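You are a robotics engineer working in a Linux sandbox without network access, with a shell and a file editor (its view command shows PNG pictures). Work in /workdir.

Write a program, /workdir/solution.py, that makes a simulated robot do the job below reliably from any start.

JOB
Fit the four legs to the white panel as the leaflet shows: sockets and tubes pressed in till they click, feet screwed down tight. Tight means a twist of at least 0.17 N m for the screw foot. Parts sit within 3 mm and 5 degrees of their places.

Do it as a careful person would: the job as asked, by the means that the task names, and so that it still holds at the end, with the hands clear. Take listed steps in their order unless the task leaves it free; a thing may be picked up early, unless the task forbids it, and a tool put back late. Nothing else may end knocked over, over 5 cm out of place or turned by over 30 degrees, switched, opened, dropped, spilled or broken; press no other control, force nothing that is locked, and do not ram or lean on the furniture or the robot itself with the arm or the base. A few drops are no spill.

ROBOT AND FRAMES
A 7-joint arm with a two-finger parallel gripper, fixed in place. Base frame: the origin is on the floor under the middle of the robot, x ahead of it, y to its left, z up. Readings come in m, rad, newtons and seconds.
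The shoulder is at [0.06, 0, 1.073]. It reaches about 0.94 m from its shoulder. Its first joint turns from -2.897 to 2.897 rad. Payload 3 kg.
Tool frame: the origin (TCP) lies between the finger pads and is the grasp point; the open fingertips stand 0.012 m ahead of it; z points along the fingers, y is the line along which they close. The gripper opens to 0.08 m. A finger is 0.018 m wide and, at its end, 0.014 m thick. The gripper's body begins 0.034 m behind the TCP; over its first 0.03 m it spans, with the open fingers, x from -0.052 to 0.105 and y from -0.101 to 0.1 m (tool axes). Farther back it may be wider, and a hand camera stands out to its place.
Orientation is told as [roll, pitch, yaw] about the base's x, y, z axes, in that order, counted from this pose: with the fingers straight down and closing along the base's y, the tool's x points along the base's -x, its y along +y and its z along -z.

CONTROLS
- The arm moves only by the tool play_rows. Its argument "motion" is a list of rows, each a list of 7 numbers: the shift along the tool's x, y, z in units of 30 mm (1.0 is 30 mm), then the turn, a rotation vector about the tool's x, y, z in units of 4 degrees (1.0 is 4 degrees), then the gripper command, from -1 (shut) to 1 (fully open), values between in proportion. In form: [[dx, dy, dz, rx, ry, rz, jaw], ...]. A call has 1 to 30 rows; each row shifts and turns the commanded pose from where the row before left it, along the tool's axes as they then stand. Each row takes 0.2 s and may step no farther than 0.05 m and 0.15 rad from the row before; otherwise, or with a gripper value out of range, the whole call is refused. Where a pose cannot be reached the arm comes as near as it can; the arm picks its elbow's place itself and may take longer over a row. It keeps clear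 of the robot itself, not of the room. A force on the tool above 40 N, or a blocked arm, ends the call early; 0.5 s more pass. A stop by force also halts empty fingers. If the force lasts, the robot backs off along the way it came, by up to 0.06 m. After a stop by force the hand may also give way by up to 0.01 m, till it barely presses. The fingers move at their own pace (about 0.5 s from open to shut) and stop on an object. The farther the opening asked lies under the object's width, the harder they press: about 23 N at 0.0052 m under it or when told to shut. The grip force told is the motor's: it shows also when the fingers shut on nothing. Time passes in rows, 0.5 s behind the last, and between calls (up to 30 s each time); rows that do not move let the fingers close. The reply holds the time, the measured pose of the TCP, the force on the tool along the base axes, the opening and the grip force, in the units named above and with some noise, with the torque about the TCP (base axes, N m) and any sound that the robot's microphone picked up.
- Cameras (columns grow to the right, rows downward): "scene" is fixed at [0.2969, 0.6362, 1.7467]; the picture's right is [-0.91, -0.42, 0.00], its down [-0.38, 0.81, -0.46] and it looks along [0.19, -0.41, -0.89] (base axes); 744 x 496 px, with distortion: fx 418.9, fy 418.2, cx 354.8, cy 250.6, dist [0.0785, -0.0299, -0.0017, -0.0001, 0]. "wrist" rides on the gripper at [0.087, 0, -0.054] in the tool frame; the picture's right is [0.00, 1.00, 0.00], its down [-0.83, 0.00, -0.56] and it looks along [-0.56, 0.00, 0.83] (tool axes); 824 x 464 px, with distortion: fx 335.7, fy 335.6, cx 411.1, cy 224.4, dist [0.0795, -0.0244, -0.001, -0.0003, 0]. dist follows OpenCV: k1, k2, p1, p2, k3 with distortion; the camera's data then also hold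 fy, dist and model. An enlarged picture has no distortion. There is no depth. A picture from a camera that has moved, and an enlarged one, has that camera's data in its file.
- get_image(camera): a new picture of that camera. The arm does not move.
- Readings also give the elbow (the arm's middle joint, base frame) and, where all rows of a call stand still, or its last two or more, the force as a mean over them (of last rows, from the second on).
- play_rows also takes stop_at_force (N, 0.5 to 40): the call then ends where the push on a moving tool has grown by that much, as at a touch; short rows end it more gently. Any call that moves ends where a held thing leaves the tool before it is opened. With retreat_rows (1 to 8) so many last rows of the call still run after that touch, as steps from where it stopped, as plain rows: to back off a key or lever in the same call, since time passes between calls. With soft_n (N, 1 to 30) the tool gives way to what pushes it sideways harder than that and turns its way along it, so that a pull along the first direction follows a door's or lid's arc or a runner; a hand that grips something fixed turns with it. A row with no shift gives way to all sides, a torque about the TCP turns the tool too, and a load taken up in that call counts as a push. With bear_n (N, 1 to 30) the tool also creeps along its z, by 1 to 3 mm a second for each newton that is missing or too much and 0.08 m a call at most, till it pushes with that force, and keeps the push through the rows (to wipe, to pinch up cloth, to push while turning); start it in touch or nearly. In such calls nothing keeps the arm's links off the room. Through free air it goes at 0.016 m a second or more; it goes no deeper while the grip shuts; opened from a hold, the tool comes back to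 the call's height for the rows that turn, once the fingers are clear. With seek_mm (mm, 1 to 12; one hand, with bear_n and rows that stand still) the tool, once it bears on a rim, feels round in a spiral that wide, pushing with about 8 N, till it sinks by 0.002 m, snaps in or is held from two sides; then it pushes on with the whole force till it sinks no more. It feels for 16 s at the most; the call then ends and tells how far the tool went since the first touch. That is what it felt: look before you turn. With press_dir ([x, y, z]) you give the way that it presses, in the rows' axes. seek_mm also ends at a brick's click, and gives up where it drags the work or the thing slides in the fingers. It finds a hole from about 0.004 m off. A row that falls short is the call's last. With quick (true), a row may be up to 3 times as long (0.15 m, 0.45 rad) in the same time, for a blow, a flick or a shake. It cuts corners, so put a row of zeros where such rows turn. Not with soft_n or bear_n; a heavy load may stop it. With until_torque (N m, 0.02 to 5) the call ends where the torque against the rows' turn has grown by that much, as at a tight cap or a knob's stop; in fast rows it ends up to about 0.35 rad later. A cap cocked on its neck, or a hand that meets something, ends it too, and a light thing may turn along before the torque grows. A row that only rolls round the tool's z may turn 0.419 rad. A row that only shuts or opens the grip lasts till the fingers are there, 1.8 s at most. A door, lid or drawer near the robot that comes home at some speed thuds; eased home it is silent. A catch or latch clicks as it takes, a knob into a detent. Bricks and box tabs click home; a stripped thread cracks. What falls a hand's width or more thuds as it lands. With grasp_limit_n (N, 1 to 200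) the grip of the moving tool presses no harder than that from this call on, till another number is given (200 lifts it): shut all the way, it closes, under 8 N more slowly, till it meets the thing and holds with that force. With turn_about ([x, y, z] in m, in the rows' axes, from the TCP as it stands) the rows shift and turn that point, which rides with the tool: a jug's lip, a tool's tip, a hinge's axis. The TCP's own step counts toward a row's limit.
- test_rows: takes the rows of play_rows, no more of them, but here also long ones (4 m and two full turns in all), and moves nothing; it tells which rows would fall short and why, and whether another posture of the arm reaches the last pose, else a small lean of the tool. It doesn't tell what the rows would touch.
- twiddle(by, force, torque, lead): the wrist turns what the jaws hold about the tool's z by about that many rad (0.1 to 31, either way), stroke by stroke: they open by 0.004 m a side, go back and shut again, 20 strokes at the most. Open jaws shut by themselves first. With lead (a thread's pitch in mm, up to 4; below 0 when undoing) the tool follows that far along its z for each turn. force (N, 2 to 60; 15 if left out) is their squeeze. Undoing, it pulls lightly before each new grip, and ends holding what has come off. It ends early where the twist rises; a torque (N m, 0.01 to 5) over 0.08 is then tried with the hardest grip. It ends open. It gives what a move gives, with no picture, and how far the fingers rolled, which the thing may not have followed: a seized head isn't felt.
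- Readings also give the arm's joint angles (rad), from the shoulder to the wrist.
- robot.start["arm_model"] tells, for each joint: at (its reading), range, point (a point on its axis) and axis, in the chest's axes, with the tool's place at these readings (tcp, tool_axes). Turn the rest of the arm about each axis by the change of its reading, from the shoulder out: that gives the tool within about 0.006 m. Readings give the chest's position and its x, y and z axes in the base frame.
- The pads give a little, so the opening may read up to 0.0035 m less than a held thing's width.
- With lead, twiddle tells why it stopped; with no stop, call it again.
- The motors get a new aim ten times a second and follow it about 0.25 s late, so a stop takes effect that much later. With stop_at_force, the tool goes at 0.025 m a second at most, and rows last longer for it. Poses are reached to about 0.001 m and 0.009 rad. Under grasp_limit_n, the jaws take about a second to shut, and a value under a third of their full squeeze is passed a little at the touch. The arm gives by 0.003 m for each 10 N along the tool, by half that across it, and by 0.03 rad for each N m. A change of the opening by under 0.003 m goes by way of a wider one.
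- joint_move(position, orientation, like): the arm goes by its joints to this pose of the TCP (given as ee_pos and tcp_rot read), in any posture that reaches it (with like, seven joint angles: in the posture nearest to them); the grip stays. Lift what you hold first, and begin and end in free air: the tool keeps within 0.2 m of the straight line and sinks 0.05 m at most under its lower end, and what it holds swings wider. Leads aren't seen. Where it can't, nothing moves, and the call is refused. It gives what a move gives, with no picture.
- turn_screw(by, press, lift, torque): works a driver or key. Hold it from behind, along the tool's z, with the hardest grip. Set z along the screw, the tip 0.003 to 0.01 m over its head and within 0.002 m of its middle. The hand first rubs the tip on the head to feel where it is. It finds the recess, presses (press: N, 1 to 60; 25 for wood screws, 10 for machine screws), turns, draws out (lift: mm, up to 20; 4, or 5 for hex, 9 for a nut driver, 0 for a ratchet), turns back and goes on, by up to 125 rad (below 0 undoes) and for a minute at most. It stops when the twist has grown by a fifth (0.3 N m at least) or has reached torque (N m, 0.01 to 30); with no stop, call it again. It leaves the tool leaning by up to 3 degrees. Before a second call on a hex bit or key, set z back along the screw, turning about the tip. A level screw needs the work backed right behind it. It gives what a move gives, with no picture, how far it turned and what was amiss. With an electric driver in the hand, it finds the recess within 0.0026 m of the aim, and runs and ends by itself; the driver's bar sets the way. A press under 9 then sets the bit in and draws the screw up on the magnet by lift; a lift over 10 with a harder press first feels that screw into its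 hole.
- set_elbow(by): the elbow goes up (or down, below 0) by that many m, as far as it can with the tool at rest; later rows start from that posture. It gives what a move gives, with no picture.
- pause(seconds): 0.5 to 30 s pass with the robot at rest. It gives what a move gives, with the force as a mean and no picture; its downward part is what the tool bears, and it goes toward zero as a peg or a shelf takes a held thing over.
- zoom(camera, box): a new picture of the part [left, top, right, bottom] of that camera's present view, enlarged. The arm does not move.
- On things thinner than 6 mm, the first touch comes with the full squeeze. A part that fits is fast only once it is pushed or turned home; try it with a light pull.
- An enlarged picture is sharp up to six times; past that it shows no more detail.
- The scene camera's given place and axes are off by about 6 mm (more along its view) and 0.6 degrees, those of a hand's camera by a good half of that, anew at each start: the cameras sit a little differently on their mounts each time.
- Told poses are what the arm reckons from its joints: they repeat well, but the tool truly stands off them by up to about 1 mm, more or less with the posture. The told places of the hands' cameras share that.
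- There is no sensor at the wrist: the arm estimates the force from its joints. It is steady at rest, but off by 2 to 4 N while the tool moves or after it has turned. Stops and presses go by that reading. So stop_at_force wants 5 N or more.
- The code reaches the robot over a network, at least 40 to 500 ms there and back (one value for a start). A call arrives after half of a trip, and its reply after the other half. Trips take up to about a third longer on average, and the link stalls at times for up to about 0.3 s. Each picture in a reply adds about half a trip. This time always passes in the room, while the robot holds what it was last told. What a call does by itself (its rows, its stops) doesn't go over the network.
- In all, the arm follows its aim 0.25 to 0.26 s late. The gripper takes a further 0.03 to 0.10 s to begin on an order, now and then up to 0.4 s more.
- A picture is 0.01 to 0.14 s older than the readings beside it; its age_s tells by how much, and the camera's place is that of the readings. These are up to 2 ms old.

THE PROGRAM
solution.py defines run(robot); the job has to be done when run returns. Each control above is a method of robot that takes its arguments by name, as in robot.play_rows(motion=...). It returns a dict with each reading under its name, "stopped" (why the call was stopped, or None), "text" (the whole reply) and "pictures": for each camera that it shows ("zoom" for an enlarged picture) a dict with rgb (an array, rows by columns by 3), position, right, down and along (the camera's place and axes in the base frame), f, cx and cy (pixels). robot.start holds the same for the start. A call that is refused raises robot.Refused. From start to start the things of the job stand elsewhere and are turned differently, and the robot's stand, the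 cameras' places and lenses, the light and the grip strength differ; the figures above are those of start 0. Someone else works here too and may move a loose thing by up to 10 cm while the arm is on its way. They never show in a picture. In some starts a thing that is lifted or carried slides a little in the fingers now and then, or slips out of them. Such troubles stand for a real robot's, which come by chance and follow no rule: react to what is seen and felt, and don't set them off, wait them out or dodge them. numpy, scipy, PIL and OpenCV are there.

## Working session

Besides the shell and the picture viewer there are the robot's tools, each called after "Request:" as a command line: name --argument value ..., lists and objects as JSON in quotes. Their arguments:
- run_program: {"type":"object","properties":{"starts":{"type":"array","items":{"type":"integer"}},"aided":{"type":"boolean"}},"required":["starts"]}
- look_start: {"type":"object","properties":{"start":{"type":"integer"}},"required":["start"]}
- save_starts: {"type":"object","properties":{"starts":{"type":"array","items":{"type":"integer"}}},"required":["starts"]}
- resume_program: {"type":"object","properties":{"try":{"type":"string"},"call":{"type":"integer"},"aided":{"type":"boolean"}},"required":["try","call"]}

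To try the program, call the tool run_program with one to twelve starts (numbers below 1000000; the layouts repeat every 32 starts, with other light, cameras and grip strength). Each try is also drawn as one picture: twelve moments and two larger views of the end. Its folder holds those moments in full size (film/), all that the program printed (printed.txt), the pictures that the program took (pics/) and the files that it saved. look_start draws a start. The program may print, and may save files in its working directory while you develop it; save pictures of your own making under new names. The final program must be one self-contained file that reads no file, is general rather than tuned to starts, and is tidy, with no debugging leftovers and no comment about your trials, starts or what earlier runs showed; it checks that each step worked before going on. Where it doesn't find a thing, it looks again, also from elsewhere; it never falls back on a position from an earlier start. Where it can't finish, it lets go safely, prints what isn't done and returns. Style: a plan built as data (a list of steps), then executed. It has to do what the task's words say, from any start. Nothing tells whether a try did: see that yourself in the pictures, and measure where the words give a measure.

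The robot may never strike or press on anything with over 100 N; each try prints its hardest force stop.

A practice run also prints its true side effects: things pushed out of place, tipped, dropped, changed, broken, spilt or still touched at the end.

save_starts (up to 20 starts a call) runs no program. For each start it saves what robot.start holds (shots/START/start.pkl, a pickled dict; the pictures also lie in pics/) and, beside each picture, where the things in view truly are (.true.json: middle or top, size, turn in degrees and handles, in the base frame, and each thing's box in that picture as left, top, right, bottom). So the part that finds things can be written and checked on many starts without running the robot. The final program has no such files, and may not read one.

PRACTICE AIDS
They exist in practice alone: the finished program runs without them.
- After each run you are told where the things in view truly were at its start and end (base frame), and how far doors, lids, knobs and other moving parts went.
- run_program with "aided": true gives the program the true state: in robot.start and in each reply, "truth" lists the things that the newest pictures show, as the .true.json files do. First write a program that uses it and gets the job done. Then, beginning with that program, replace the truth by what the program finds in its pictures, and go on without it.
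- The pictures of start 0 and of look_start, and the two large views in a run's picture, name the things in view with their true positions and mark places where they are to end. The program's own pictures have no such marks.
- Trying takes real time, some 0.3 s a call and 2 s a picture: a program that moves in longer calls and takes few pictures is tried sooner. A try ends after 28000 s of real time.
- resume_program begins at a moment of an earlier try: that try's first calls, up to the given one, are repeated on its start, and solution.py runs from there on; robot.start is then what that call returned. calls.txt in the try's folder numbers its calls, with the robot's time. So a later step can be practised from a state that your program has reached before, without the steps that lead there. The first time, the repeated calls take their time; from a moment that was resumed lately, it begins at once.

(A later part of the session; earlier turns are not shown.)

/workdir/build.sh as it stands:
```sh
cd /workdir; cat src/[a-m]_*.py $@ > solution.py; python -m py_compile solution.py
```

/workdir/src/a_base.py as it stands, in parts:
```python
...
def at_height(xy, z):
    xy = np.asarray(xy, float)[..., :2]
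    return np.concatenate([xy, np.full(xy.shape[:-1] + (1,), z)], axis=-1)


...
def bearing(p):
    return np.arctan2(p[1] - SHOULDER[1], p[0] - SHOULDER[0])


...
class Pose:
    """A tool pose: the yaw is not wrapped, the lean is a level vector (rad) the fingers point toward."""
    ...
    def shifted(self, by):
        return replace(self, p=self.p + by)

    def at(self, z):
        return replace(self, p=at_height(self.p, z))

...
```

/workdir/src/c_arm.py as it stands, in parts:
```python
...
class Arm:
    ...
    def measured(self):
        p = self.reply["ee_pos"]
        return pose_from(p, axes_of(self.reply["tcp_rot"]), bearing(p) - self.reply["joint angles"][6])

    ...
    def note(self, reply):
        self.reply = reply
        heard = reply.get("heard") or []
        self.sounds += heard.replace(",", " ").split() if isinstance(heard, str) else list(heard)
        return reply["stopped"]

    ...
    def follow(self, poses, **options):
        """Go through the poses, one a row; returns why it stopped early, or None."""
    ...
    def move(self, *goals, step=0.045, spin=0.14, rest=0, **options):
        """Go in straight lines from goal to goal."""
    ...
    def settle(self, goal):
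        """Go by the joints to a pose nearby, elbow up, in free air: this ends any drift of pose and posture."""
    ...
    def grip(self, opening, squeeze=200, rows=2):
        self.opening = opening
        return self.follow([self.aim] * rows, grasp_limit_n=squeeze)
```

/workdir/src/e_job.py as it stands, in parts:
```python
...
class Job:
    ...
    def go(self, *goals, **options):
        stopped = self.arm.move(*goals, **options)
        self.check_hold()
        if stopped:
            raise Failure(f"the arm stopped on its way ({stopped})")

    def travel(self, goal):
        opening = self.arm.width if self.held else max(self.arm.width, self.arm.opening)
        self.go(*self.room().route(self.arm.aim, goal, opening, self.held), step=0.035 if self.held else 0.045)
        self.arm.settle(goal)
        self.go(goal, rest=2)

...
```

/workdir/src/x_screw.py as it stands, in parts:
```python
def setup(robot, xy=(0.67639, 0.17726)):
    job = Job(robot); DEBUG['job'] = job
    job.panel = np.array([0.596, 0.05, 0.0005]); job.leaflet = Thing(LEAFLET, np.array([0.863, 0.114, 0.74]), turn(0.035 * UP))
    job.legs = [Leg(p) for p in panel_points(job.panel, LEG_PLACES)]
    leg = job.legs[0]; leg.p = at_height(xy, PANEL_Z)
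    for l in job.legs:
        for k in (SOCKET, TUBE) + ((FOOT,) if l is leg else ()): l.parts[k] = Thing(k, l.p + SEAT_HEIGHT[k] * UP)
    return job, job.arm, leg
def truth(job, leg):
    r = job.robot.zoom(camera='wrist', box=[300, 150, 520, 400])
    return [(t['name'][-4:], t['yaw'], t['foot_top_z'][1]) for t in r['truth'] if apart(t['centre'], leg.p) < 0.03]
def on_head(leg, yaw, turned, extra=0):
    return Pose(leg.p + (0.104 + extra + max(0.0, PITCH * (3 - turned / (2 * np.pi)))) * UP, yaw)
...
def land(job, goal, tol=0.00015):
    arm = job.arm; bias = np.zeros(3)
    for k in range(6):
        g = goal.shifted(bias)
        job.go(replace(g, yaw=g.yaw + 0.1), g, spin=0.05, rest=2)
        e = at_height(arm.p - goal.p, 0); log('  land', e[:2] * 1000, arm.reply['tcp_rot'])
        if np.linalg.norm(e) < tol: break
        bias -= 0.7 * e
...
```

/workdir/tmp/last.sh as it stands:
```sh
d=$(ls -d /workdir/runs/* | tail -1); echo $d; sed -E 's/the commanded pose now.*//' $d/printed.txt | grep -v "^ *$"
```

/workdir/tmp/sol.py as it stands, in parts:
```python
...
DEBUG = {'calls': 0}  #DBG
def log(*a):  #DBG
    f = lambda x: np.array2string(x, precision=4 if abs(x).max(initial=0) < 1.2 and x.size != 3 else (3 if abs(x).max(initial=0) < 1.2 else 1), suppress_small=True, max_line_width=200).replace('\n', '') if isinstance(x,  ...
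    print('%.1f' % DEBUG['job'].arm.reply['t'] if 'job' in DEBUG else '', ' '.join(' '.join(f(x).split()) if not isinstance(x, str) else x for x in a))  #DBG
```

```bash
cd /workdir && bash tmp/last.sh
```

```text
/workdir/runs/043_start1
406.3   land [-0.2 0.2] [0.003, 0.0, 0.003]
408.2   land [-0.2 -0.4] [0.003, 0.0, -0.002]
410.1   land [ 0.6 -0.2] [0.002, 0.0, 0.006]
412.1   land [-0.2 -0.2] [0.002, 0.0, -0.002]
414.0   land [-0.2 0.7] [0.002, 0.0, -0.002]
415.9   land [ 0.1 -0.3] [0.002, 0.0, 0.0]
425.3 0.0556 [0. 0.1 0. ] [-0.06 0.38 0.29] 0.0552 0.1 []
429.4 0.0553 [0. 0.1 0. ] [0. 0.33 0.55] 0.0552 0.2 []
433.4 0.055 [0. 0.1 0. ] [-0.06 0.15 0.48] 0.0552 0.1 []
437.5 0.0547 [0. 0.1 0. ] [-0.22 0.13 0.63] 0.0552 0.1 []
441.6 0.0544 [0. 0.1 0. ] [-0.43 -0.02 0.47] 0.0552 0.1 []
445.6 0.0541 [0. 0.1 0. ] [-0.58 -0.02 0.48] 0.0552 0.1 []
450.2 0.0538 [ 0. -0.1 0. ] [-0.49 -0.46 0.24] 0.0541 0.8 []
454.2 0.0535 [ 0. -0.1 0. ] [-0.56 -0.5 0.69] 0.0541 0.3 []
458.3 0.0532 [ 0. -0.1 0. ] [-0.43 -0.41 0.81] 0.0541 0.2 []
462.3 0.0529 [ 0. -0.1 0. ] [-0.15 -1. 0.82] 0.0541 0.5 []
466.4 0.0526 [0. 0.1 0.1] [-0.6 -0.8 1.2] 0.0524 0.4 ['pop']
470.4 0.0523 [0. 0.1 0. ] [-0.44 -0.73 1.15] 0.0524 0.2 ['pop']
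474.5 0.052 [0. 0.1 0. ] [-0.72 -0.87 1.08] 0.0524 0 ['pop']
478.5 open [0. 0.2 0.1] [-0.66 -0.78 1.03] 0.0662 0 ['pop']
478.5 [('tube', -34.0, 0.851), ('cket', -90.0, 0.784), ('foot', -89.0, 0.876)]
```

```bash
cd /workdir && cat > tmp/e.py <<'EOF'
def run(robot):
    job, arm, leg = setup(robot, (0.6759, 0.1782))
    b = bearing(leg.p); arm.opening = 0.06
    start = on_head(leg, 0, 0).shifted(np.array([0, 0.003, 0]))
    job.travel(start.at(0.906)); job.go(start, step=0.005); land(job, start, 0.0003)
    job.go(arm.aim, rest=3)
    for w in np.arange(0.0548, 0.049, -0.0002):
        arm.grip(0.058, squeeze=7, rows=1); arm.note(robot.pause(seconds=1)); idle = arm.force; p0 = arm.p
        arm.grip(w, squeeze=7, rows=1); arm.note(robot.pause(seconds=1))
        log(w, (p0 - start.p)[1] * 1000, (arm.p - p0) * 1000, arm.force - idle, arm.width, arm.reply['grip_force'], arm.sounds)
        if arm.sounds: break
    print(' ' * 3000)
EOF
bash build.sh src/x_screw.py tmp/e.py
```

```text
(no output)
```

Request:
resume_program --try "028_start1" --call 230 --aided true

```text
start 1: the program ran to its end; ended at 485 s after 56 calls; force stops 0; side effects: plinth foot2 is still touched; picture: runs/044_start1/film.png
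truly, at the start (base frame, m): leg socket middle [0.498, 0.498, 0.758], turned -14.0 degrees; leg tube middle [0.65, -0.367, 0.784], turned 4.0 degrees; screw foot middle [0.633, -0.475, 0.756], turned 21.0 degrees; leg socket middle [0.716, 0.484, 0.758], turned 97.0 degrees; leg tube middle [0.728, -0.341, 0.784], turned -26.0 degrees; screw foot middle [0.531, -0.194, 0.756], turned 174.0 degrees; leg socket middle [0.697, 0.349, 0.758], turned 83.0 degrees; leg tube middle [0.815, -0.154, 0.784], turned -96.0 degrees; screw foot middle [0.454, -0.366, 0.756], turned -66.0 degrees; leg socket middle [0.475, 0.362, 0.758], turned 152.0 degrees; leg tube middle [0.641, -0.26, 0.784], turned -145.0 degrees; screw foot middle [0.44, -0.189, 0.756], turned -14.0 degrees
truly, at the end (base frame, m): leg socket middle [0.515, -0.078, 0.766], turned -90.0 degrees; leg tube middle [0.675, 0.178, 0.807], turned -34.0 degrees; screw foot middle [0.633, -0.475, 0.756], turned 21.0 degrees; leg socket middle [0.515, 0.178, 0.766], turned 90.0 degrees; leg tube middle [0.515, 0.178, 0.807], turned -41.0 degrees; screw foot middle [0.531, -0.194, 0.756], turned 174.0 degrees; leg socket middle [0.675, 0.178, 0.766], turned -90.0 degrees; leg tube middle [0.515, -0.078, 0.807], turned -82.0 degrees; screw foot middle [0.675, 0.179, 0.86], turned -89.0 degrees; leg socket middle [0.675, -0.078, 0.766], turned 180.0 degrees; leg tube middle [0.675, -0.078, 0.807], turned -2.0 degrees; screw foot middle [0.44, -0.189, 0.756], turned -14.0 degrees; leaflet middle [0.861, 0.115, 0.873], turned -88.0 degrees; bottom panel middle [0.595, 0.05, 0.749], turned -90.0 degrees
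```

```bash
cd /workdir && bash tmp/last.sh
```

```text
/workdir/runs/044_start1
406.3   land [0. 0.7] [0.003, 0.0, 0.003]
408.2   land [ 0.1 -0.6] [0.003, -0.002, -0.002]
410.1   land [0.2 0.1] [0.003, 0.0, 0.003]
418.0 0.0548 0.1 [ 0.1 -0.2 0. ] [ 0.06 -0.06 -0.04] 0.0548 0.1 []
423.9 0.0546 0 [ 0. -0.1 0. ] [0.18 0.04 0.15] 0.0548 0.4 []
430.2 0.0544 -0.1 [0. 0. 0.] [-0.05 -0.44 0.19] 0.055 0.4 []
435.5 0.0542 -0.1 [ 0. -0.2 0.1] [-0. -1.3 0.3] 0.0541 0.3 []
442.1 0.054 0.3 [ 0. -0.3 0. ] [-0.2 -1.2 -0.3] 0.0546 0.4 []
447.9 0.0538 0.1 [ 0.1 -0.5 0.1] [ 0.2 -1.2 0.3] 0.0539 1 []
454.6 0.0536 -0.4 [ 0. -0.1 0. ] [-0.18 -0.34 0.78] 0.0539 0.8 []
460.6 0.0534 -0.5 [ 0. -0.1 0. ] [ 0.14 -1.04 0.06] 0.0539 0 []
466.1 0.0532 -0.2 [ 0. -0.4 0. ] [-0.4 -1.7 0.2] 0.0535 0.8 []
472.4 0.053 -0.2 [ 0. -0.3 0. ] [-0.38 -0.31 0.19] 0.0541 0.4 []
478.4 0.0528 -0.4 [ 0. -0.5 0.1] [ 0.09 -1.14 -0.2 ] 0.0528 1.1 []
484.5 0.0526 0 [ 0. -0.1 0.1] [ 0.05 -0.56 0.44] 0.0526 0 ['pop']
```

```bash
cd /workdir && cat > tmp/e.py <<'EOF'
def run(robot):
    job = Job(robot); DEBUG['job'] = job; arm = job.arm
    P = Pose(np.array([0.676, 0.178, 0.87]), 3.0)
    arm.move(P.at(1.0), P); arm.settle(P); arm.move(P, rest=3)
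    def series(name, yaws, **kw):
        E = []
        for y in yaws:
            g = replace(P, yaw=y); t = arm.reply['t']
            arm.follow([g], **kw); m = arm.measured()
            E.append(np.r_[(m.p - P.p) * 1e4, m.lean[:2] * 1000, (m.yaw - g.yaw) * 1000, (arm.reply['t'] - t) * 10, np.array(arm.reply['joint angles']) * 1000])
        E = np.array(E)
        print(name)
        for n, row in zip('x y z lx ly yaw t q1 q2 q3 q4 q5 q6 q7'.split(), E.T.round().astype(int)):
            if n in ('x', 'y', 'z', 'lx', 'ly', 'q3'): print(' ', n, *row)
        print('  t', E[:, 6].mean())
    tri = lambda step, n: [3.0 - step * k for k in list(range(1, n + 1)) + list(range(n - 1, -1, -1))]
    series('.41', tri(0.41, 10))
    series('.28', tri(0.28, 14))
    series('.2', tri(0.2, 14))
    series('.14', tri(0.14, 14))
    series('.05', tri(0.05, 16))
    series('.012', tri(0.012, 20))
    print(' ' * 3000)
EOF
bash build.sh src/x_screw.py tmp/e.py
```

```text
(no output)
```

Request:
run_program --starts '[1]' --aided true

```text
start 1: the program ran to its end; ended at 174 s after 179 calls; force stops 0; side effects: none; picture: runs/045_start1/film.png
truly, at the start (base frame, m): leg socket middle [0.498, 0.498, 0.758], turned -14.0 degrees; leg tube middle [0.65, -0.367, 0.784], turned 4.0 degrees; screw foot middle [0.633, -0.475, 0.756], turned 21.0 degrees; leg socket middle [0.716, 0.484, 0.758], turned 97.0 degrees; leg tube middle [0.728, -0.341, 0.784], turned -26.0 degrees; screw foot middle [0.531, -0.194, 0.756], turned 174.0 degrees; leg socket middle [0.697, 0.349, 0.758], turned 83.0 degrees; leg tube middle [0.815, -0.154, 0.784], turned -96.0 degrees; screw foot middle [0.454, -0.366, 0.756], turned -66.0 degrees; leg socket middle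 [0.475, 0.362, 0.758], turned 152.0 degrees; leg tube middle [0.641, -0.26, 0.784], turned -145.0 degrees; screw foot middle [0.44, -0.189, 0.756], turned -14.0 degrees
truly, at the end (base frame, m): leg socket middle [0.498, 0.498, 0.758], turned -14.0 degrees; leg tube middle [0.65, -0.367, 0.784], turned 4.0 degrees; screw foot middle [0.633, -0.475, 0.756], turned 21.0 degrees; leg socket middle [0.716, 0.484, 0.758], turned 97.0 degrees; leg tube middle [0.728, -0.341, 0.784], turned -26.0 degrees; screw foot middle [0.531, -0.194, 0.756], turned 174.0 degrees; leg socket middle [0.697, 0.349, 0.758], turned 83.0 degrees; leg tube middle [0.815, -0.154, 0.784], turned -96.0 degrees; screw foot middle [0.454, -0.366, 0.756], turned -66.0 degrees; leg socket middle [0.475, 0.362, 0.758], turned 152.0 degrees; leg tube middle [0.641, -0.26, 0.784], turned -145.0 degrees; screw foot middle [0.44, -0.189, 0.756], turned -14.0 degrees; bottom panel middle [0.596, 0.05, 0.749], turned -90.0 degrees; leaflet middle [0.861, 0.115, 0.873], turned -88.0 degrees
```

```bash
cd /workdir && bash tmp/last.sh
```

```text
/workdir/runs/045_start1
.41
  x -5 1 -5 -6 2 -6 -2 -1 0 1 2 -7 -6 1 1 -2 -5 3 -4 -1
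  y 1 5 -5 1 4 -4 2 -4 -3 -1 -1 2 2 -1 2 6 -2 0 -2 3
  z -1 3 1 3 -2 5 5 -1 5 -2 8 -3 1 2 6 0 0 -2 5 -1
  lx 3 4 0 0 0 1 0 -4 -3 3 -4 -6 -4 2 2 2 -4 0 0 2
  ly 2 3 -2 2 4 3 4 -1 0 -2 0 -3 -3 1 -1 -2 -3 3 0 -2
  q3 -101 -164 -260 -319 -380 -471 -532 -625 -684 -764 -682 -602 -545 -459 -403 -319 -232 -180 -96 -12
  t 9.55
.28
  x 1 0 1 0 -2 -3 -4 1 0 5 -2 -1 5 4 -4 0 -8 -3 -4 -2 -2 -4 0 3 -4 5 4 3
  y 1 4 2 0 -7 -2 -1 -10 3 3 4 0 3 5 2 -1 -2 -3 3 3 2 3 5 2 2 -1 2 1
  z 2 3 4 2 2 1 -1 3 -4 0 -1 1 -1 -3 -4 1 -2 0 -2 1 -1 -3 4 2 0 -3 -3 -2
  lx 1 0 1 2 -4 3 4 4 4 3 4 4 1 3 2 2 2 2 3 -3 -3 0 0 1 2 3 -3 -1
  ly 2 3 4 5 2 -1 0 -1 0 1 0 1 0 0 -1 -1 -2 -2 -2 0 -2 2 -2 -3 -2 -5 -2 -4
  q3 -89 -131 -173 -215 -291 -335 -379 -422 -492 -534 -576 -618 -689 -730 -674 -620 -590 -534 -476 -415 -386 -326 -271 -215 -185 -127 -66 -38
  t 9.428571428571429
.2
  x 4 5 6 3 -3 -3 -5 -1 -3 -3 -3 -4 2 -1 4 0 -5 -6 -4 -1 0 5 0 4 3 3 -8 -2
  y -1 -3 -5 -4 0 0 -1 8 1 -2 3 3 4 2 -8 0 -1 6 1 -1 5 1 5 2 -6 -4 1 2
  z 0 1 2 3 5 6 -4 1 1 2 4 2 2 3 4 -1 1 -4 -3 -7 5 2 2 3 0 -1 -1 -3
  lx -1 -3 -3 -1 -2 -3 -2 3 4 3 3 3 3 2 2 3 2 2 2 -5 -4 -4 -1 0 0 1 2 3
  ly -2 -1 0 2 4 3 5 -2 -1 -2 0 -1 -1 0 1 -1 -2 -4 -3 1 0 -3 2 0 -3 -3 -3 -3
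  q3 -68 -98 -129 -159 -218 -248 -276 -312 -342 -400 -429 -459 -489 -518 -506 -464 -424 -382 -342 -328 -288 -248 -204 -164 -124 -84 -72 -30
  t 9.571428571428571
.14
  x -1 -1 1 1 5 6 4 6 1 0 0 0 3 2 2 -3 5 -2 -1 0 3 0 0 0 0 -1 0 0
  y 0 3 -3 0 1 0 1 1 3 -1 -2 -2 -7 8 3 -6 -3 3 4 2 -7 3 2 1 2 4 0 0
  z -2 -1 0 1 4 4 -4 -1 1 2 1 1 3 3 1 3 -3 -1 0 0 4 -1 -1 -2 -2 -3 -4 -4
  lx 3 3 3 1 1 1 0 2 2 2 1 1 1 -2 -2 4 2 3 4 3 2 3 3 2 3 3 2 2
  ly -2 -3 -2 -1 -1 -1 0 1 0 2 2 3 3 -3 -5 2 4 2 3 1 3 2 3 2 1 1 -1 0
  q3 -52 -72 -94 -115 -162 -183 -204 -225 -246 -269 -290 -344 -365 -387 -360 -326 -297 -269 -239 -211 -211 -182 -154 -124 -94 -66 -38 -9
  t 9.357142857142858
.05
  x 1 1 1 1 3 4 -9 -2 -1 6 5 -1 -1 7 7 7 4 2 3 3 0 0 0 1 1 0 0 1 1 -3 -2 1
  y -2 -1 1 1 -7 -8 0 1 -2 3 3 -5 -6 4 2 4 -1 2 1 0 4 3 4 0 -4 -1 1 -1 -1 7 4 1
  z -3 -3 -3 -4 -4 -4 -3 6 5 7 6 -5 -1 2 2 2 2 0 0 0 -1 -1 0 -1 -1 -1 -1 -1 0 0 0 2
  lx 2 2 2 3 2 3 2 3 3 3 3 3 3 3 3 2 3 3 3 3 2 3 3 3 2 2 2 3 4 3 3 4
  ly 2 0 2 1 -1 1 -1 1 1 0 0 0 0 0 0 0 0 0 0 0 -1 0 1 1 0 0 1 1 1 1 1 1
  q3 -47 -54 -63 -70 -79 -86 -93 -99 -108 -115 -122 -131 -138 -145 -154 -161 -150 -141 -131 -120 -108 -98 -115 -105 -94 -84 -73 -63 -52 -42 -31 -21
  t 9.343749999999996
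.012
  x 1 1 1 1 1 1 1 1 1 1 2 1 2 2 2 2 2 2 2 2 3 -9 2 -2 -2 -2 -2 -2 -3 -2 -2 -2 -2 -2 -2 -2 -2 -3 -2 -3
  y 1 0 1 0 0 1 0 -1 0 -1 -2 -1 -2 -2 -3 -3 -4 -3 -4 -4 -6 -3 -4 -1 0 -1 -1 0 1 1 1 1 0 0 0 1 1 3 2 4
  z 2 2 2 2 2 1 1 1 1 1 1 1 1 1 0 0 0 0 0 0 -1 -2 -1 -1 -1 -1 -2 -2 -2 -2 -2 -2 -2 -2 -2 -2 -2 -1 -1 -1
  lx 4 3 3 4 3 3 2 2 3 3 4 3 2 2 3 3 3 3 3 3 2 3 4 3 3 4 4 3 3 3 3 3 4 3 3 4 4 3 3 4
  ly 1 1 1 1 1 1 2 1 1 1 1 1 1 2 1 1 1 1 1 1 2 1 1 0 1 1 1 1 1 1 1 1 1 1 1 1 1 1 2 1
  q3 -23 -24 -26 -28 -30 -31 -33 -37 -37 -40 -42 -44 -45 -47 -49 -51 -52 -54 -56 -58 -56 -54 -51 -49 -45 -44 -42 -38 -35 -33 -31 -30 -24 -23 -21 -19 -17 -12 -10 -9
  t 9.300000000000004
```

```bash
cd /workdir && cat > tmp/e.py <<'EOF'
def run(robot):
    job, arm, leg = setup(robot, (0.6759, 0.1782))
    b = bearing(leg.p); arm.opening = 0.056
    start = on_head(leg, b + 0.8, 0)
    job.travel(start.at(0.906)); job.go(start, step=0.005); land(job, start, 0.00015)
    job.go(arm.aim, rest=3); idle = arm.force; p0 = start.p
    def rep(*s): log(*s, (arm.p - p0) * 1000, arm.force - idle, arm.reply['tcp_rot'], arm.reply['joint angles'], arm.width, arm.sounds)
    rep('at')
    arm.grip(0, squeeze=4, rows=5); rep('g')
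    for by in (0.5, 1, 2, 4, 4, 4):
        r = robot.twiddle(by=by, force=5, lead=3); arm.note(r); rep(by, r.get('fingers rolled'), r.get('strokes'), r['stopped'])
        if arm.sounds: break
    log(truth(job, leg))
    print(' ' * 3000)
EOF
bash build.sh src/x_screw.py tmp/e.py
```

```text
(no output)
```

Request:
resume_program --try "028_start1" --call 230 --aided true

```text
start 1: the program ran to its end; ended at 458 s after 17 calls; force stops 0; side effects: plinth foot2 is still touched; picture: runs/046_start1/film.png
truly, at the start (base frame, m): leg socket middle [0.498, 0.498, 0.758], turned -14.0 degrees; leg tube middle [0.65, -0.367, 0.784], turned 4.0 degrees; screw foot middle [0.633, -0.475, 0.756], turned 21.0 degrees; leg socket middle [0.716, 0.484, 0.758], turned 97.0 degrees; leg tube middle [0.728, -0.341, 0.784], turned -26.0 degrees; screw foot middle [0.531, -0.194, 0.756], turned 174.0 degrees; leg socket middle [0.697, 0.349, 0.758], turned 83.0 degrees; leg tube middle [0.815, -0.154, 0.784], turned -96.0 degrees; screw foot middle [0.454, -0.366, 0.756], turned -66.0 degrees; leg socket middle [0.475, 0.362, 0.758], turned 152.0 degrees; leg tube middle [0.641, -0.26, 0.784], turned -145.0 degrees; screw foot middle [0.44, -0.189, 0.756], turned -14.0 degrees
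truly, at the end (base frame, m): leg socket middle [0.515, -0.078, 0.766], turned -90.0 degrees; leg tube middle [0.675, 0.178, 0.807], turned -34.0 degrees; screw foot middle [0.633, -0.475, 0.756], turned 21.0 degrees; leg socket middle [0.515, 0.178, 0.766], turned 90.0 degrees; leg tube middle [0.515, 0.178, 0.807], turned -41.0 degrees; screw foot middle [0.531, -0.194, 0.756], turned 174.0 degrees; leg socket middle [0.675, 0.178, 0.766], turned -90.0 degrees; leg tube middle [0.515, -0.078, 0.807], turned -82.0 degrees; screw foot middle [0.675, 0.178, 0.858], turned 40.0 degrees; leg socket middle [0.675, -0.078, 0.766], turned 180.0 degrees; leg tube middle [0.675, -0.078, 0.807], turned -3.0 degrees; screw foot middle [0.44, -0.189, 0.756], turned -14.0 degrees; bottom panel middle [0.595, 0.05, 0.749], turned -90.0 degrees; leaflet middle [0.861, 0.115, 0.873], turned -88.0 degrees
```

```bash
cd /workdir && bash tmp/last.sh
```

```text
/workdir/runs/046_start1
408.0   land [0.2 0. ] [0.003, -0.002, 1.078]
410.0   land [0.1 0.2] [0.002, -0.002, 1.082]
411.9   land [0.1 0.2] [0.002, 0.0, 1.084]
413.9   land [-0.3 0.4] [0.002, 0.0, 1.086]
415.8   land [-0.2 0.3] [0.0, 0.002, 1.086]
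417.7   land [0.1 0.1] [0.0, 0.002, 1.082]
419.1 at [ 0.1 0.1 -0.1] [0. 0. 0.] [0.0, 0.002, 1.082] [0.14, 0.539, 0.154, 1.859, -0.117, 0.754, -0.726] 0.0557 []
421.2 g [ 0. 0.1 -0.1] [-0.31 0.27 0.25] [0.0, 0.002, 1.084] [0.14, 0.539, 0.154, 1.859, -0.117, 0.754, -0.726] 0.0488 []
426.8 0.5 0.506 1 None [ 0. 0.1 -0.3] [-1.04 1.2 -0.3 ] [0.0, 0.002, 0.583] [0.22, 0.534, 0.066, 1.861, -0.051, 0.75, -0.271] 0.0739 []
434.3 1 0.995 1 None [ 0. -0.1 -0.9] [-2.1 2.4 -1. ] [0.002, 0.002, -0.421] [0.382, 0.536, -0.108, 1.861, 0.086, 0.749, 0.646] 0.0739 []
451.8 2 2.007 3 None [-0.2 -0.6 -1.8] [-1.8 3.4 -1.6] [-0.005, 0.005, -1.37] [0.527, 0.555, -0.267, 1.855, 0.209, 0.764, 1.517] 0.0739 []
457.2 4 0.524 1 it has come off its thread and is still held [-0.2 -0.8 -2.1] [-0.9 3.3 -2.1] [-0.007, 0.005, -1.894] [0.609, 0.569, -0.356, 1.854, 0.286, 0.771, 1.991] 0.0488 ['pop']
457.2 [('tube', -34.0, 0.851), ('cket', -90.0, 0.784), ('foot', 40.0, 0.874)]
```

```bash
cd /workdir && cat > tmp/e.py <<'EOF'
def run(robot):
    job = Job(robot); DEBUG['job'] = job; arm = job.arm
    for xy in ((0.676, 0.178), (0.42, -0.1)):
        P = Pose(at_height(xy, 0.90), 2.6)
        arm.move(P.at(1.0), P); arm.settle(P); arm.move(P, rest=3)
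        def rep(*s): log(*s, (arm.p - P.p) * 1000, arm.reply['tcp_rot'], arm.reply['joint angles'], arm.width, arm.sounds)
        rep('at')
        for by in (1, 1, 1, 1, -1, -1, -1, -1, 1.3, 1.6, -2, 4, 6):
            try: r = robot.twiddle(by=by, force=5, lead=3 * np.sign(by))
            except robot.Refused as e: print(e); continue
            arm.note(r); rep(by, r.get('fingers rolled'), r.get('strokes'), r['stopped'])
        arm.aim = arm.measured()
    print(r['text'][-300:])
    print(' ' * 3000)
EOF
bash build.sh src/x_screw.py tmp/e.py
```

```text
(no output)
```

Request:
run_program --starts '[1]' --aided true

```text
start 1: the program ran to its end; ended at 81 s after 32 calls; force stops 0; side effects: none; picture: runs/047_start1/film.png
truly, at the start (base frame, m): leg socket middle [0.498, 0.498, 0.758], turned -14.0 degrees; leg tube middle [0.65, -0.367, 0.784], turned 4.0 degrees; screw foot middle [0.633, -0.475, 0.756], turned 21.0 degrees; leg socket middle [0.716, 0.484, 0.758], turned 97.0 degrees; leg tube middle [0.728, -0.341, 0.784], turned -26.0 degrees; screw foot middle [0.531, -0.194, 0.756], turned 174.0 degrees; leg socket middle [0.697, 0.349, 0.758], turned 83.0 degrees; leg tube middle [0.815, -0.154, 0.784], turned -96.0 degrees; screw foot middle [0.454, -0.366, 0.756], turned -66.0 degrees; leg socket middle [0.475, 0.362, 0.758], turned 152.0 degrees; leg tube middle [0.641, -0.26, 0.784], turned -145.0 degrees; screw foot middle [0.44, -0.189, 0.756], turned -14.0 degrees
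truly, at the end (base frame, m): leg tube middle [0.65, -0.367, 0.784], turned 4.0 degrees; screw foot middle [0.633, -0.475, 0.756], turned 21.0 degrees; leg tube middle [0.728, -0.341, 0.784], turned -26.0 degrees; screw foot middle [0.531, -0.194, 0.756], turned 174.0 degrees; leg socket middle [0.697, 0.349, 0.758], turned 83.0 degrees; leg tube middle [0.815, -0.154, 0.784], turned -96.0 degrees; screw foot middle [0.454, -0.366, 0.756], turned -66.0 degrees; leg socket middle [0.475, 0.362, 0.758], turned 152.0 degrees; leg tube middle [0.641, -0.26, 0.784], turned -145.0 degrees; screw foot middle [0.44, -0.189, 0.756], turned -14.0 degrees; bottom panel middle [0.596, 0.05, 0.749], turned -90.0 degrees
```

```bash
cd /workdir && bash tmp/last.sh
```

```text
/workdir/runs/047_start1
7.5 at [-0.2 -0.3 -0.2] [0.0, -0.003, 2.602] [0.393, 0.487, -0.12, 1.855, 0.08, 0.808, -2.372] 0.0801 []
14.5 1 0 0 the jaws are shut, and hold nothing [-0.2 -0.3 -0.2] [0.0, -0.003, 2.602] [0.393, 0.487, -0.12, 1.855, 0.08, 0.806, -2.372] 0 []
16.8 1 0 0 the jaws are shut, and hold nothing [-0.2 -0.3 -0.2] [0.0, -0.003, 2.602] [0.393, 0.487, -0.12, 1.855, 0.08, 0.806, -2.372] 0 []
19.0 1 0 0 the jaws are shut, and hold nothing [-0.2 -0.3 -0.2] [0.0, -0.003, 2.602] [0.393, 0.487, -0.12, 1.855, 0.08, 0.808, -2.372] 0 []
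21.2 1 0 0 the jaws are shut, and hold nothing [-0.2 -0.3 -0.2] [0.0, -0.003, 2.602] [0.393, 0.487, -0.12, 1.855, 0.08, 0.808, -2.372] 0 []
23.4 -1 0 0 the jaws are shut, and hold nothing [-0.2 -0.3 -0.2] [0.0, -0.003, 2.602] [0.393, 0.487, -0.12, 1.855, 0.08, 0.806, -2.372] 0 []
25.8 -1 0 0 the jaws are shut, and hold nothing [-0.2 -0.3 -0.2] [0.0, -0.003, 2.602] [0.393, 0.487, -0.12, 1.855, 0.08, 0.806, -2.372] 0 []
28.1 -1 0 0 the jaws are shut, and hold nothing [-0.2 -0.3 -0.2] [0.0, -0.003, 2.602] [0.393, 0.487, -0.12, 1.855, 0.08, 0.806, -2.372] 0 []
30.3 -1 0 0 the jaws are shut, and hold nothing [-0.2 -0.3 -0.2] [0.0, -0.003, 2.602] [0.393, 0.487, -0.12, 1.855, 0.08, 0.806, -2.372] 0 []
32.5 1.3 0 0 the jaws are shut, and hold nothing [-0.2 -0.3 -0.2] [0.0, -0.003, 2.602] [0.393, 0.487, -0.12, 1.855, 0.08, 0.806, -2.372] 0 []
34.7 1.6 0 0 the jaws are shut, and hold nothing [-0.2 -0.3 -0.2] [0.0, -0.003, 2.602] [0.393, 0.487, -0.12, 1.855, 0.08, 0.806, -2.372] 0 []
37.0 -2 0 0 the jaws are shut, and hold nothing [-0.2 -0.3 -0.2] [0.0, -0.003, 2.602] [0.393, 0.487, -0.12, 1.855, 0.08, 0.806, -2.372] 0 []
39.2 4 0 0 the jaws are shut, and hold nothing [-0.2 -0.3 -0.2] [0.0, -0.003, 2.602] [0.393, 0.487, -0.12, 1.855, 0.08, 0.806, -2.372] 0 []
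41.4 6 0 0 the jaws are shut, and hold nothing [-0.2 -0.3 -0.2] [0.0, -0.003, 2.602] [0.393, 0.487, -0.12, 1.855, 0.08, 0.808, -2.372] 0 []
47.4 at [-0.3 -0.2 -0.1] [0.0, 0.004, 2.595] [-0.202, -0.187, -0.075, 2.808, -0.031, 0.517, -2.845] 0.0801 []
54.5 1 0 0 the jaws are shut, and hold nothing [-0.3 -0.3 -0.2] [0.0, 0.003, 2.602] [-0.201, -0.187, -0.077, 2.808, -0.031, 0.517, -2.85] 0 []
56.7 1 0 0 the jaws are shut, and hold nothing [-0.3 -0.3 -0.2] [0.0, 0.003, 2.602] [-0.201, -0.187, -0.077, 2.808, -0.031, 0.517, -2.85] 0 []
59.0 1 0 0 the jaws are shut, and hold nothing [-0.3 -0.3 -0.2] [0.0, 0.003, 2.602] [-0.201, -0.187, -0.077, 2.808, -0.031, 0.517, -2.85] 0 []
61.2 1 0 0 the jaws are shut, and hold nothing [-0.3 -0.2 -0.2] [0.0, 0.003, 2.602] [-0.201, -0.187, -0.077, 2.808, -0.031, 0.517, -2.85] 0 []
63.4 -1 0 0 the jaws are shut, and hold nothing [-0.3 -0.3 -0.2] [0.0, 0.003, 2.602] [-0.201, -0.187, -0.077, 2.808, -0.031, 0.517, -2.85] 0 []
65.6 -1 0 0 the jaws are shut, and hold nothing [-0.3 -0.3 -0.2] [0.0, 0.003, 2.602] [-0.201, -0.187, -0.077, 2.808, -0.031, 0.517, -2.85] 0 []
67.9 -1 0 0 the jaws are shut, and hold nothing [-0.3 -0.3 -0.2] [0.0, 0.003, 2.602] [-0.201, -0.187, -0.077, 2.808, -0.031, 0.517, -2.85] 0 []
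70.1 -1 0 0 the jaws are shut, and hold nothing [-0.3 -0.3 -0.2] [0.0, 0.003, 2.602] [-0.201, -0.187, -0.077, 2.808, -0.031, 0.517, -2.85] 0 []
72.3 1.3 0 0 the jaws are shut, and hold nothing [-0.3 -0.2 -0.2] [0.0, 0.003, 2.602] [-0.201, -0.187, -0.077, 2.808, -0.031, 0.517, -2.85] 0 []
74.6 1.6 0 0 the jaws are shut, and hold nothing [-0.3 -0.2 -0.2] [0.0, 0.003, 2.602] [-0.201, -0.187, -0.077, 2.808, -0.031, 0.517, -2.85] 0 []
76.8 -2 0 0 the jaws are shut, and hold nothing [-0.3 -0.3 -0.2] [0.0, 0.003, 2.602] [-0.201, -0.187, -0.077, 2.808, -0.031, 0.517, -2.85] 0 []
79.0 4 0 0 the jaws are shut, and hold nothing [-0.3 -0.3 -0.2] [0.0, 0.003, 2.602] [-0.201, -0.187, -0.077, 2.808, -0.031, 0.517, -2.85] 0 []
81.3 6 0 0 the jaws are shut, and hold nothing [-0.3 -0.3 -0.2] [0.0, 0.003, 2.602] [-0.201, -0.187, -0.077, 2.808, -0.031, 0.517, -2.85] 0 []
th: 0.0
grip_force: 2.8
joint angles: [-0.201, -0.187, -0.077, 2.808, -0.031, 0.517, -2.85]
elbow: [0.08, -0.0111, 1.399]
chest position: [0.0, -0.0001, 1.0729]
chest axes: [[1.0, 0.0, 0.0], [0.0, 1.0, 0.0], [0.0, 0.0, 1.0]]
fingers rolled: 0.0
strokes: 0
stopped: the jaws are shut, and hold nothing
```

```bash
cd /workdir && cat > tmp/e.py <<'EOF'
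def run(robot):
    job = Job(robot); DEBUG['job'] = job; arm = job.arm
    for xy in ((0.697, 0.349), (0.44, -0.189)):
        P = Pose(at_height(xy, 0.775), bearing(xy) + 2.6); arm.opening = 0.07
        arm.move(arm.aim.at(1.0), P.at(0.95), P.at(0.8)); arm.settle(P.at(0.8)); arm.move(P, rest=3)
        def rep(*s): log(*s, (arm.p - P.p) * 1000, arm.measured().lean[:2] * 1000, arm.reply['tcp_rot'][2], arm.reply['joint angles'], arm.width, arm.sounds)
        rep('at')
        for by in (1, 1, 1, 1, -1, -1, -1, -1, 1.2, 1.4, -2, 4, 6):
            try: r = robot.twiddle(by=by, force=5, lead=0.5 * np.sign(by))
            except robot.Refused as e: print(e); continue
            arm.note(r); rep(by, r.get('fingers rolled'), r.get('strokes'), r['stopped'])
        arm.aim = arm.measured()
    print(r['text'][-300:])
    print(' ' * 3000)
EOF
bash build.sh src/x_screw.py tmp/e.py
```

```text
(no output)
```

Request:
run_program --starts '[1]' --aided true

```text
start 1: the program ran to its end; ended at 274 s after 33 calls; force stops 0; side effects: none; picture: runs/048_start1/film.png
truly, at the start (base frame, m): leg socket middle [0.498, 0.498, 0.758], turned -14.0 degrees; leg tube middle [0.65, -0.367, 0.784], turned 4.0 degrees; screw foot middle [0.633, -0.475, 0.756], turned 21.0 degrees; leg socket middle [0.716, 0.484, 0.758], turned 97.0 degrees; leg tube middle [0.728, -0.341, 0.784], turned -26.0 degrees; screw foot middle [0.531, -0.194, 0.756], turned 174.0 degrees; leg socket middle [0.697, 0.349, 0.758], turned 83.0 degrees; leg tube middle [0.815, -0.154, 0.784], turned -96.0 degrees; screw foot middle [0.454, -0.366, 0.756], turned -66.0 degrees; leg socket middle [0.475, 0.362, 0.758], turned 152.0 degrees; leg tube middle [0.641,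 -0.26, 0.784], turned -145.0 degrees; screw foot middle [0.44, -0.189, 0.756], turned -14.0 degrees
truly, at the end (base frame, m): leg socket middle [0.498, 0.498, 0.758], turned -14.0 degrees; leg tube middle [0.65, -0.367, 0.784], turned 4.0 degrees; screw foot middle [0.633, -0.475, 0.756], turned 21.0 degrees; leg tube middle [0.728, -0.341, 0.784], turned -26.0 degrees; screw foot middle [0.531, -0.194, 0.756], turned 174.0 degrees; leg tube middle [0.815, -0.154, 0.784], turned -96.0 degrees; screw foot middle [0.454, -0.366, 0.756], turned -66.0 degrees; leg socket middle [0.475, 0.362, 0.758], turned 152.0 degrees; leg tube middle [0.641, -0.26, 0.784], turned -145.0 degrees; screw foot middle [0.439, -0.189, 0.756], turned 100.0 degrees; bottom panel middle [0.596, 0.05, 0.749], turned -90.0 degrees
```

```bash
cd /workdir && bash tmp/last.sh
```

```text
/workdir/runs/048_start1
8.9 at [-0.3 -0.1 0.3] [2.1 1.9] 3.101 [0.428, 0.951, 0.096, 1.393, -0.108, 0.801, -2.543] 0.07 []
17.0 1 0.995 1 None [-0.4 0. 0.2] [-1.7 -1. ] 2.1 [0.459, 0.949, 0.054, 1.391, -0.063, 0.803, -1.566] 0.0616 []
24.4 1 0.995 1 None [-0.3 0. 0.1] [-0.9 -1.8] 1.101 [0.518, 0.951, -0.023, 1.389, 0.023, 0.805, -0.611] 0.0616 []
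31.9 1 0.995 1 None [-0.6 0.8 0.3] [-2.2 1.8] 0.101 [0.597, 0.955, -0.124, 1.388, 0.141, 0.81, 0.326] 0.0616 []
39.4 1 0.995 1 None [-0.2 0.2 0.1] [ 4.2 -0.5] -0.897 [0.693, 0.969, -0.246, 1.389, 0.276, 0.813, 1.257] 0.0616 []
47.1 -1 -0.995 1 None [-1.1 -0.3 0. ] [2. 0.2] 0.101 [0.518, 0.946, -0.021, 1.398, 0.021, 0.796, 0.389] 0.0616 []
54.6 -1 -0.995 1 None [-1.2 0.2 0.1] [ 1.8 -3.1] 1.105 [0.377, 0.955, 0.162, 1.395, -0.19, 0.806, -0.503] 0.0616 []
62.3 -1 -0.995 1 None [-1. -0.2 0.2] [-1.6 -3.2] 2.101 [0.243, 0.988, 0.34, 1.381, -0.386, 0.843, -1.401] 0.0616 []
69.8 -1 -0.995 1 None [-0.6 -0.4 0.2] [ 4. -0.2] 3.102 [0.124, 1.031, 0.503, 1.374, -0.569, 0.878, -2.316] 0.0616 []
78.1 1.2 1.204 2 None [-0.9 -0.4 0.1] [ 3.5 -4.1] 1.899 [0.269, 0.977, 0.302, 1.386, -0.347, 0.829, -1.216] 0.0616 []
86.7 1.4 1.396 2 None [-0.8 -0.5 0.1] [-0.7 5.3] 0.505 [0.452, 0.946, 0.061, 1.398, -0.063, 0.798, 0.028] 0.0616 []
96.2 -2 -2.007 2 it has come off its thread and is still held [-1.5 -1.3 4.6] [-1.2 -1.6] 2.506 [0.185, 0.993, 0.415, 1.388, -0.464, 0.86, -1.768] 0.0407 []
104.7 4 3.997 2 None [-2.7 -0.3 4.7] [-4. -0.3] -1.494 [0.726, 0.963, -0.288, 1.396, 0.323, 0.833, 1.829] 0.0616 []
134.8 6 6.004 3 None [-3.5 1.1 5. ] [-10.4 -0.7] -1.216 [0.672, 0.953, -0.216, 1.393, 0.246, 0.833, 1.592] 0.0616 []
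146.2 at [0.3 0.2 0.2] [2.3 3.8] 2.136 [-0.178, 0.353, -0.209, 2.601, 0.368, 0.209, -2.871] 0.0704 []
153.6 1 0.995 1 None [0.4 0.3 0.1] [0. 0.] 1.14 [-0.161, 0.354, -0.222, 2.599, 0.379, 0.209, -1.88] 0.0713 []
161.7 1 0.995 1 None [0. 0.2 0.1] [ 2.3 -1.7] 0.136 [-0.084, 0.363, -0.281, 2.595, 0.469, 0.216, -0.944] 0.0713 []
169.4 1 0.995 1 None [0.2 0.4 0.1] [-2.3 -1.9] -0.866 [0.038, 0.38, -0.38, 2.58, 0.59, 0.248, -0.028] 0.0711 []
177.4 1 0.995 1 None [-0.2 0.6 -0.1] [0.6 1.9] -1.86 [0.18, 0.412, -0.496, 2.564, 0.754, 0.286, 0.848] 0.0711 []
185.2 -1 -0.995 1 None [0. 0.7 0.2] [-2.3 -2. ] -0.86 [-0.082, 0.361, -0.284, 2.594, 0.456, 0.222, 0.066] 0.0711 []
192.9 -1 -0.995 1 None [0.1 0.7 0.2] [-2.3 1.7] 0.136 [-0.354, 0.34, -0.079, 2.611, 0.133, 0.195, -0.695] 0.0711 []
200.4 -1 -0.995 1 None [-0.2 0.8 0.2] [1.7 3.6] 1.142 [-0.634, 0.342, 0.129, 2.611, -0.206, 0.195, -1.452] 0.0711 []
208.1 -1 -0.995 1 None [-0.2 0.6 0.3] [4.4 0.5] 2.141 [-0.864, 0.365, 0.302, 2.594, -0.49, 0.222, -2.241] 0.0711 []
217.0 1.2 1.204 2 None [-0.5 1.3 0.3] [ 4.4 -0.7] 0.941 [-0.623, 0.34, 0.119, 2.615, -0.204, 0.188, -1.251] 0.0711 []
225.2 1.4 1.396 2 None [-0.6 1.8 0. ] [0. 0.] -0.461 [-0.298, 0.34, -0.117, 2.613, 0.208, 0.192, -0.152] 0.0713 []
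235.0 -2 -2.007 2 it has come off its thread and is still held [-1. 0.3 4.9] [ 2. -0.1] 1.538 [-0.782, 0.337, 0.243, 2.609, -0.372, 0.218, -1.726] 0.0471 []
243.8 4 3.997 2 None [-0.5 0.3 4.9] [ 1.3 -1.6] -2.464 [0.14, 0.382, -0.469, 2.58, 0.672, 0.274, 1.511] 0.0713 []
273.7 6 6.004 3 None [-0.5 0.1 4.7] [1.8 6.1] -2.184 [0.082, 0.372, -0.422, 2.583, 0.625, 0.267, 1.262] 0.0711 []
 -2.85]
moment: [-0.35, 0.62, -0.18]
width: 0.0711
grip_force: 0.1
joint angles: [0.082, 0.372, -0.422, 2.583, 0.625, 0.267, 1.262]
elbow: [0.2472, -0.0189, 1.3401]
chest position: [0.0, -0.0001, 1.0729]
chest axes: [[1.0, 0.0, 0.0], [0.0, 1.0, 0.0], [0.0, 0.0, 1.0]]
fingers rolled: 6.004
strokes: 3
```

```bash
cd /workdir && grep -A7 "tiny roll" runs/019_start1/printed.txt | cut -c1-150; cat dev/kin0.py; cat > tmp/e.py <<'EOF'
def run(robot):
    job = Job(robot); DEBUG['job'] = job; arm = job.arm
    P = Pose(np.array([0.676, 0.178, 0.868]), 1.0)
    arm.move(P.at(1.0), P); arm.settle(P); arm.move(P, rest=3)
    def series(name, yaws, **kw):
        E = []
        for y in yaws:
            g = replace(P, yaw=y); t = arm.reply['t']
            arm.follow([g], **kw); m = arm.measured()
            E.append(np.r_[(m.p - P.p) * 1e4, m.lean[:2] * 1000, (m.yaw - g.yaw) * 1000, arm.reply['elbow'][2] * 1000, np.array(arm.reply['joint angles']) * 1000])
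        E = np.array(E)
        print(name)
        for n, row in zip('x y z lx ly yaw ez q1 q2 q3 q4 q5 q6 q7'.split(), E.T.round().astype(int)):
            if n in ('x', 'y', 'z', 'yaw', 'ez'): print(' ', n, *row)
    tri = lambda step, n: [1.0 - step * k for k in list(range(1, n + 1)) + list(range(n - 1, -1, -1))]
    series('.0035', tri(0.00349, 8))
    for k in range(4):
        arm.note(robot.set_elbow(by=1.074 - arm.reply['elbow'][2])); log(arm.reply['elbow'], arm.reply['joint angles'], (arm.p - P.p) * 1000, arm.reply['stopped'])
        if abs(1.074 - arm.reply['elbow'][2]) < 0.005: break
    series('.02', tri(0.02, 8))
    series('.05', tri(0.05, 8))
    series('.14 soft', tri(0.14, 12), soft_n=30)
    series('.14 torque', tri(0.14, 12), until_torque=2)
    series('.14', tri(0.14, 12))
    print(' ' * 3000)
EOF
bash build.sh src/x_screw.py tmp/e.py
```

```text
tiny roll
[[ 0.6  0.1  0.1  0.1  0.1  0.1  0.1  0.1  0.1  0.1  0.1  0.1]
 [-1.8 -1.3 -1.3 -1.3 -1.3 -1.3 -1.3 -1.3 -1.2 -1.3 -1.3 -1.2]
 [-0.4 -0.3 -0.5 -0.4 -0.4 -0.4 -0.4 -0.4 -0.4 -0.4 -0.4 -0.4]
 [ 0.   0.   0.   0.   0.   0.   0.   0.   0.   0.   0.   0. ]
 [ 0.   0.   0.   0.   0.   0.   0.   0.   0.   0.   0.   0. ]
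 [ 5.  -1.   2.   5.  -1.   2.   5.   0.   3.   6.   0.   3. ]]
small roll
class Kin:
    def __init__(s,start):
        m=start['arm_model']; s.q0=np.array(m['at']); s.pt=np.array(m['point']); s.ax=np.array(m['axis']); s.ax/=np.linalg.norm(s.ax,axis=1)[:,None]
        s.tcp=np.array(m['tcp']); s.R=Rot.from_matrix(np.array(m['tool_axes']).T).as_matrix(); s.base=np.array(start['chest position']); s.rng=np.array(m['range'])
    def fk(s,q):
        R=np.eye(3); t=np.zeros(3); A=[];P=[]
        for i in range(7):
            A.append(R@s.ax[i]); P.append(R@s.pt[i]+t)
            Q=Rot.from_rotvec(s.ax[i]*(q[i]-s.q0[i])).as_matrix()
            t=t+R@(s.pt[i]-Q@s.pt[i]); R=R@Q
        p=R@s.tcp+t; A=np.array(A)
        return p+s.base,R@s.R,np.r_[np.cross(A,p-np.array(P)).T,A.T]
    def ik(s,p,R,q):
        q=np.array(q,float)
        for k in range(30):
            p0,R0_,J=s.fk(q); e=np.r_[p-p0,Rot.from_matrix(R@R0_.T).as_rotvec()]
            q+=np.linalg.pinv(J)@e
        return q
```

Request:
run_program --starts '[1]' --aided true

```text
start 1: the program ran to its end; ended at 122 s after 124 calls; force stops 0; side effects: none; picture: runs/049_start1/film.png
truly, at the start (base frame, m): leg socket middle [0.498, 0.498, 0.758], turned -14.0 degrees; leg tube middle [0.65, -0.367, 0.784], turned 4.0 degrees; screw foot middle [0.633, -0.475, 0.756], turned 21.0 degrees; leg socket middle [0.716, 0.484, 0.758], turned 97.0 degrees; leg tube middle [0.728, -0.341, 0.784], turned -26.0 degrees; screw foot middle [0.531, -0.194, 0.756], turned 174.0 degrees; leg socket middle [0.697, 0.349, 0.758], turned 83.0 degrees; leg tube middle [0.815, -0.154, 0.784], turned -96.0 degrees; screw foot middle [0.454, -0.366, 0.756], turned -66.0 degrees; leg socket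 middle [0.475, 0.362, 0.758], turned 152.0 degrees; leg tube middle [0.641, -0.26, 0.784], turned -145.0 degrees; screw foot middle [0.44, -0.189, 0.756], turned -14.0 degrees
truly, at the end (base frame, m): leg socket middle [0.498, 0.498, 0.758], turned -14.0 degrees; leg tube middle [0.65, -0.367, 0.784], turned 4.0 degrees; screw foot middle [0.633, -0.475, 0.756], turned 21.0 degrees; leg socket middle [0.716, 0.484, 0.758], turned 97.0 degrees; leg tube middle [0.728, -0.341, 0.784], turned -26.0 degrees; screw foot middle [0.531, -0.194, 0.756], turned 174.0 degrees; leg socket middle [0.697, 0.349, 0.758], turned 83.0 degrees; leg tube middle [0.815, -0.154, 0.784], turned -96.0 degrees; screw foot middle [0.454, -0.366, 0.756], turned -66.0 degrees; leg socket middle [0.475, 0.362, 0.758], turned 152.0 degrees; leg tube middle [0.641, -0.26, 0.784], turned -145.0 degrees; screw foot middle [0.44, -0.189, 0.756], turned -14.0 degrees; bottom panel middle [0.596, 0.05, 0.749], turned -90.0 degrees; leaflet middle [0.861, 0.115, 0.873], turned -88.0 degrees
```

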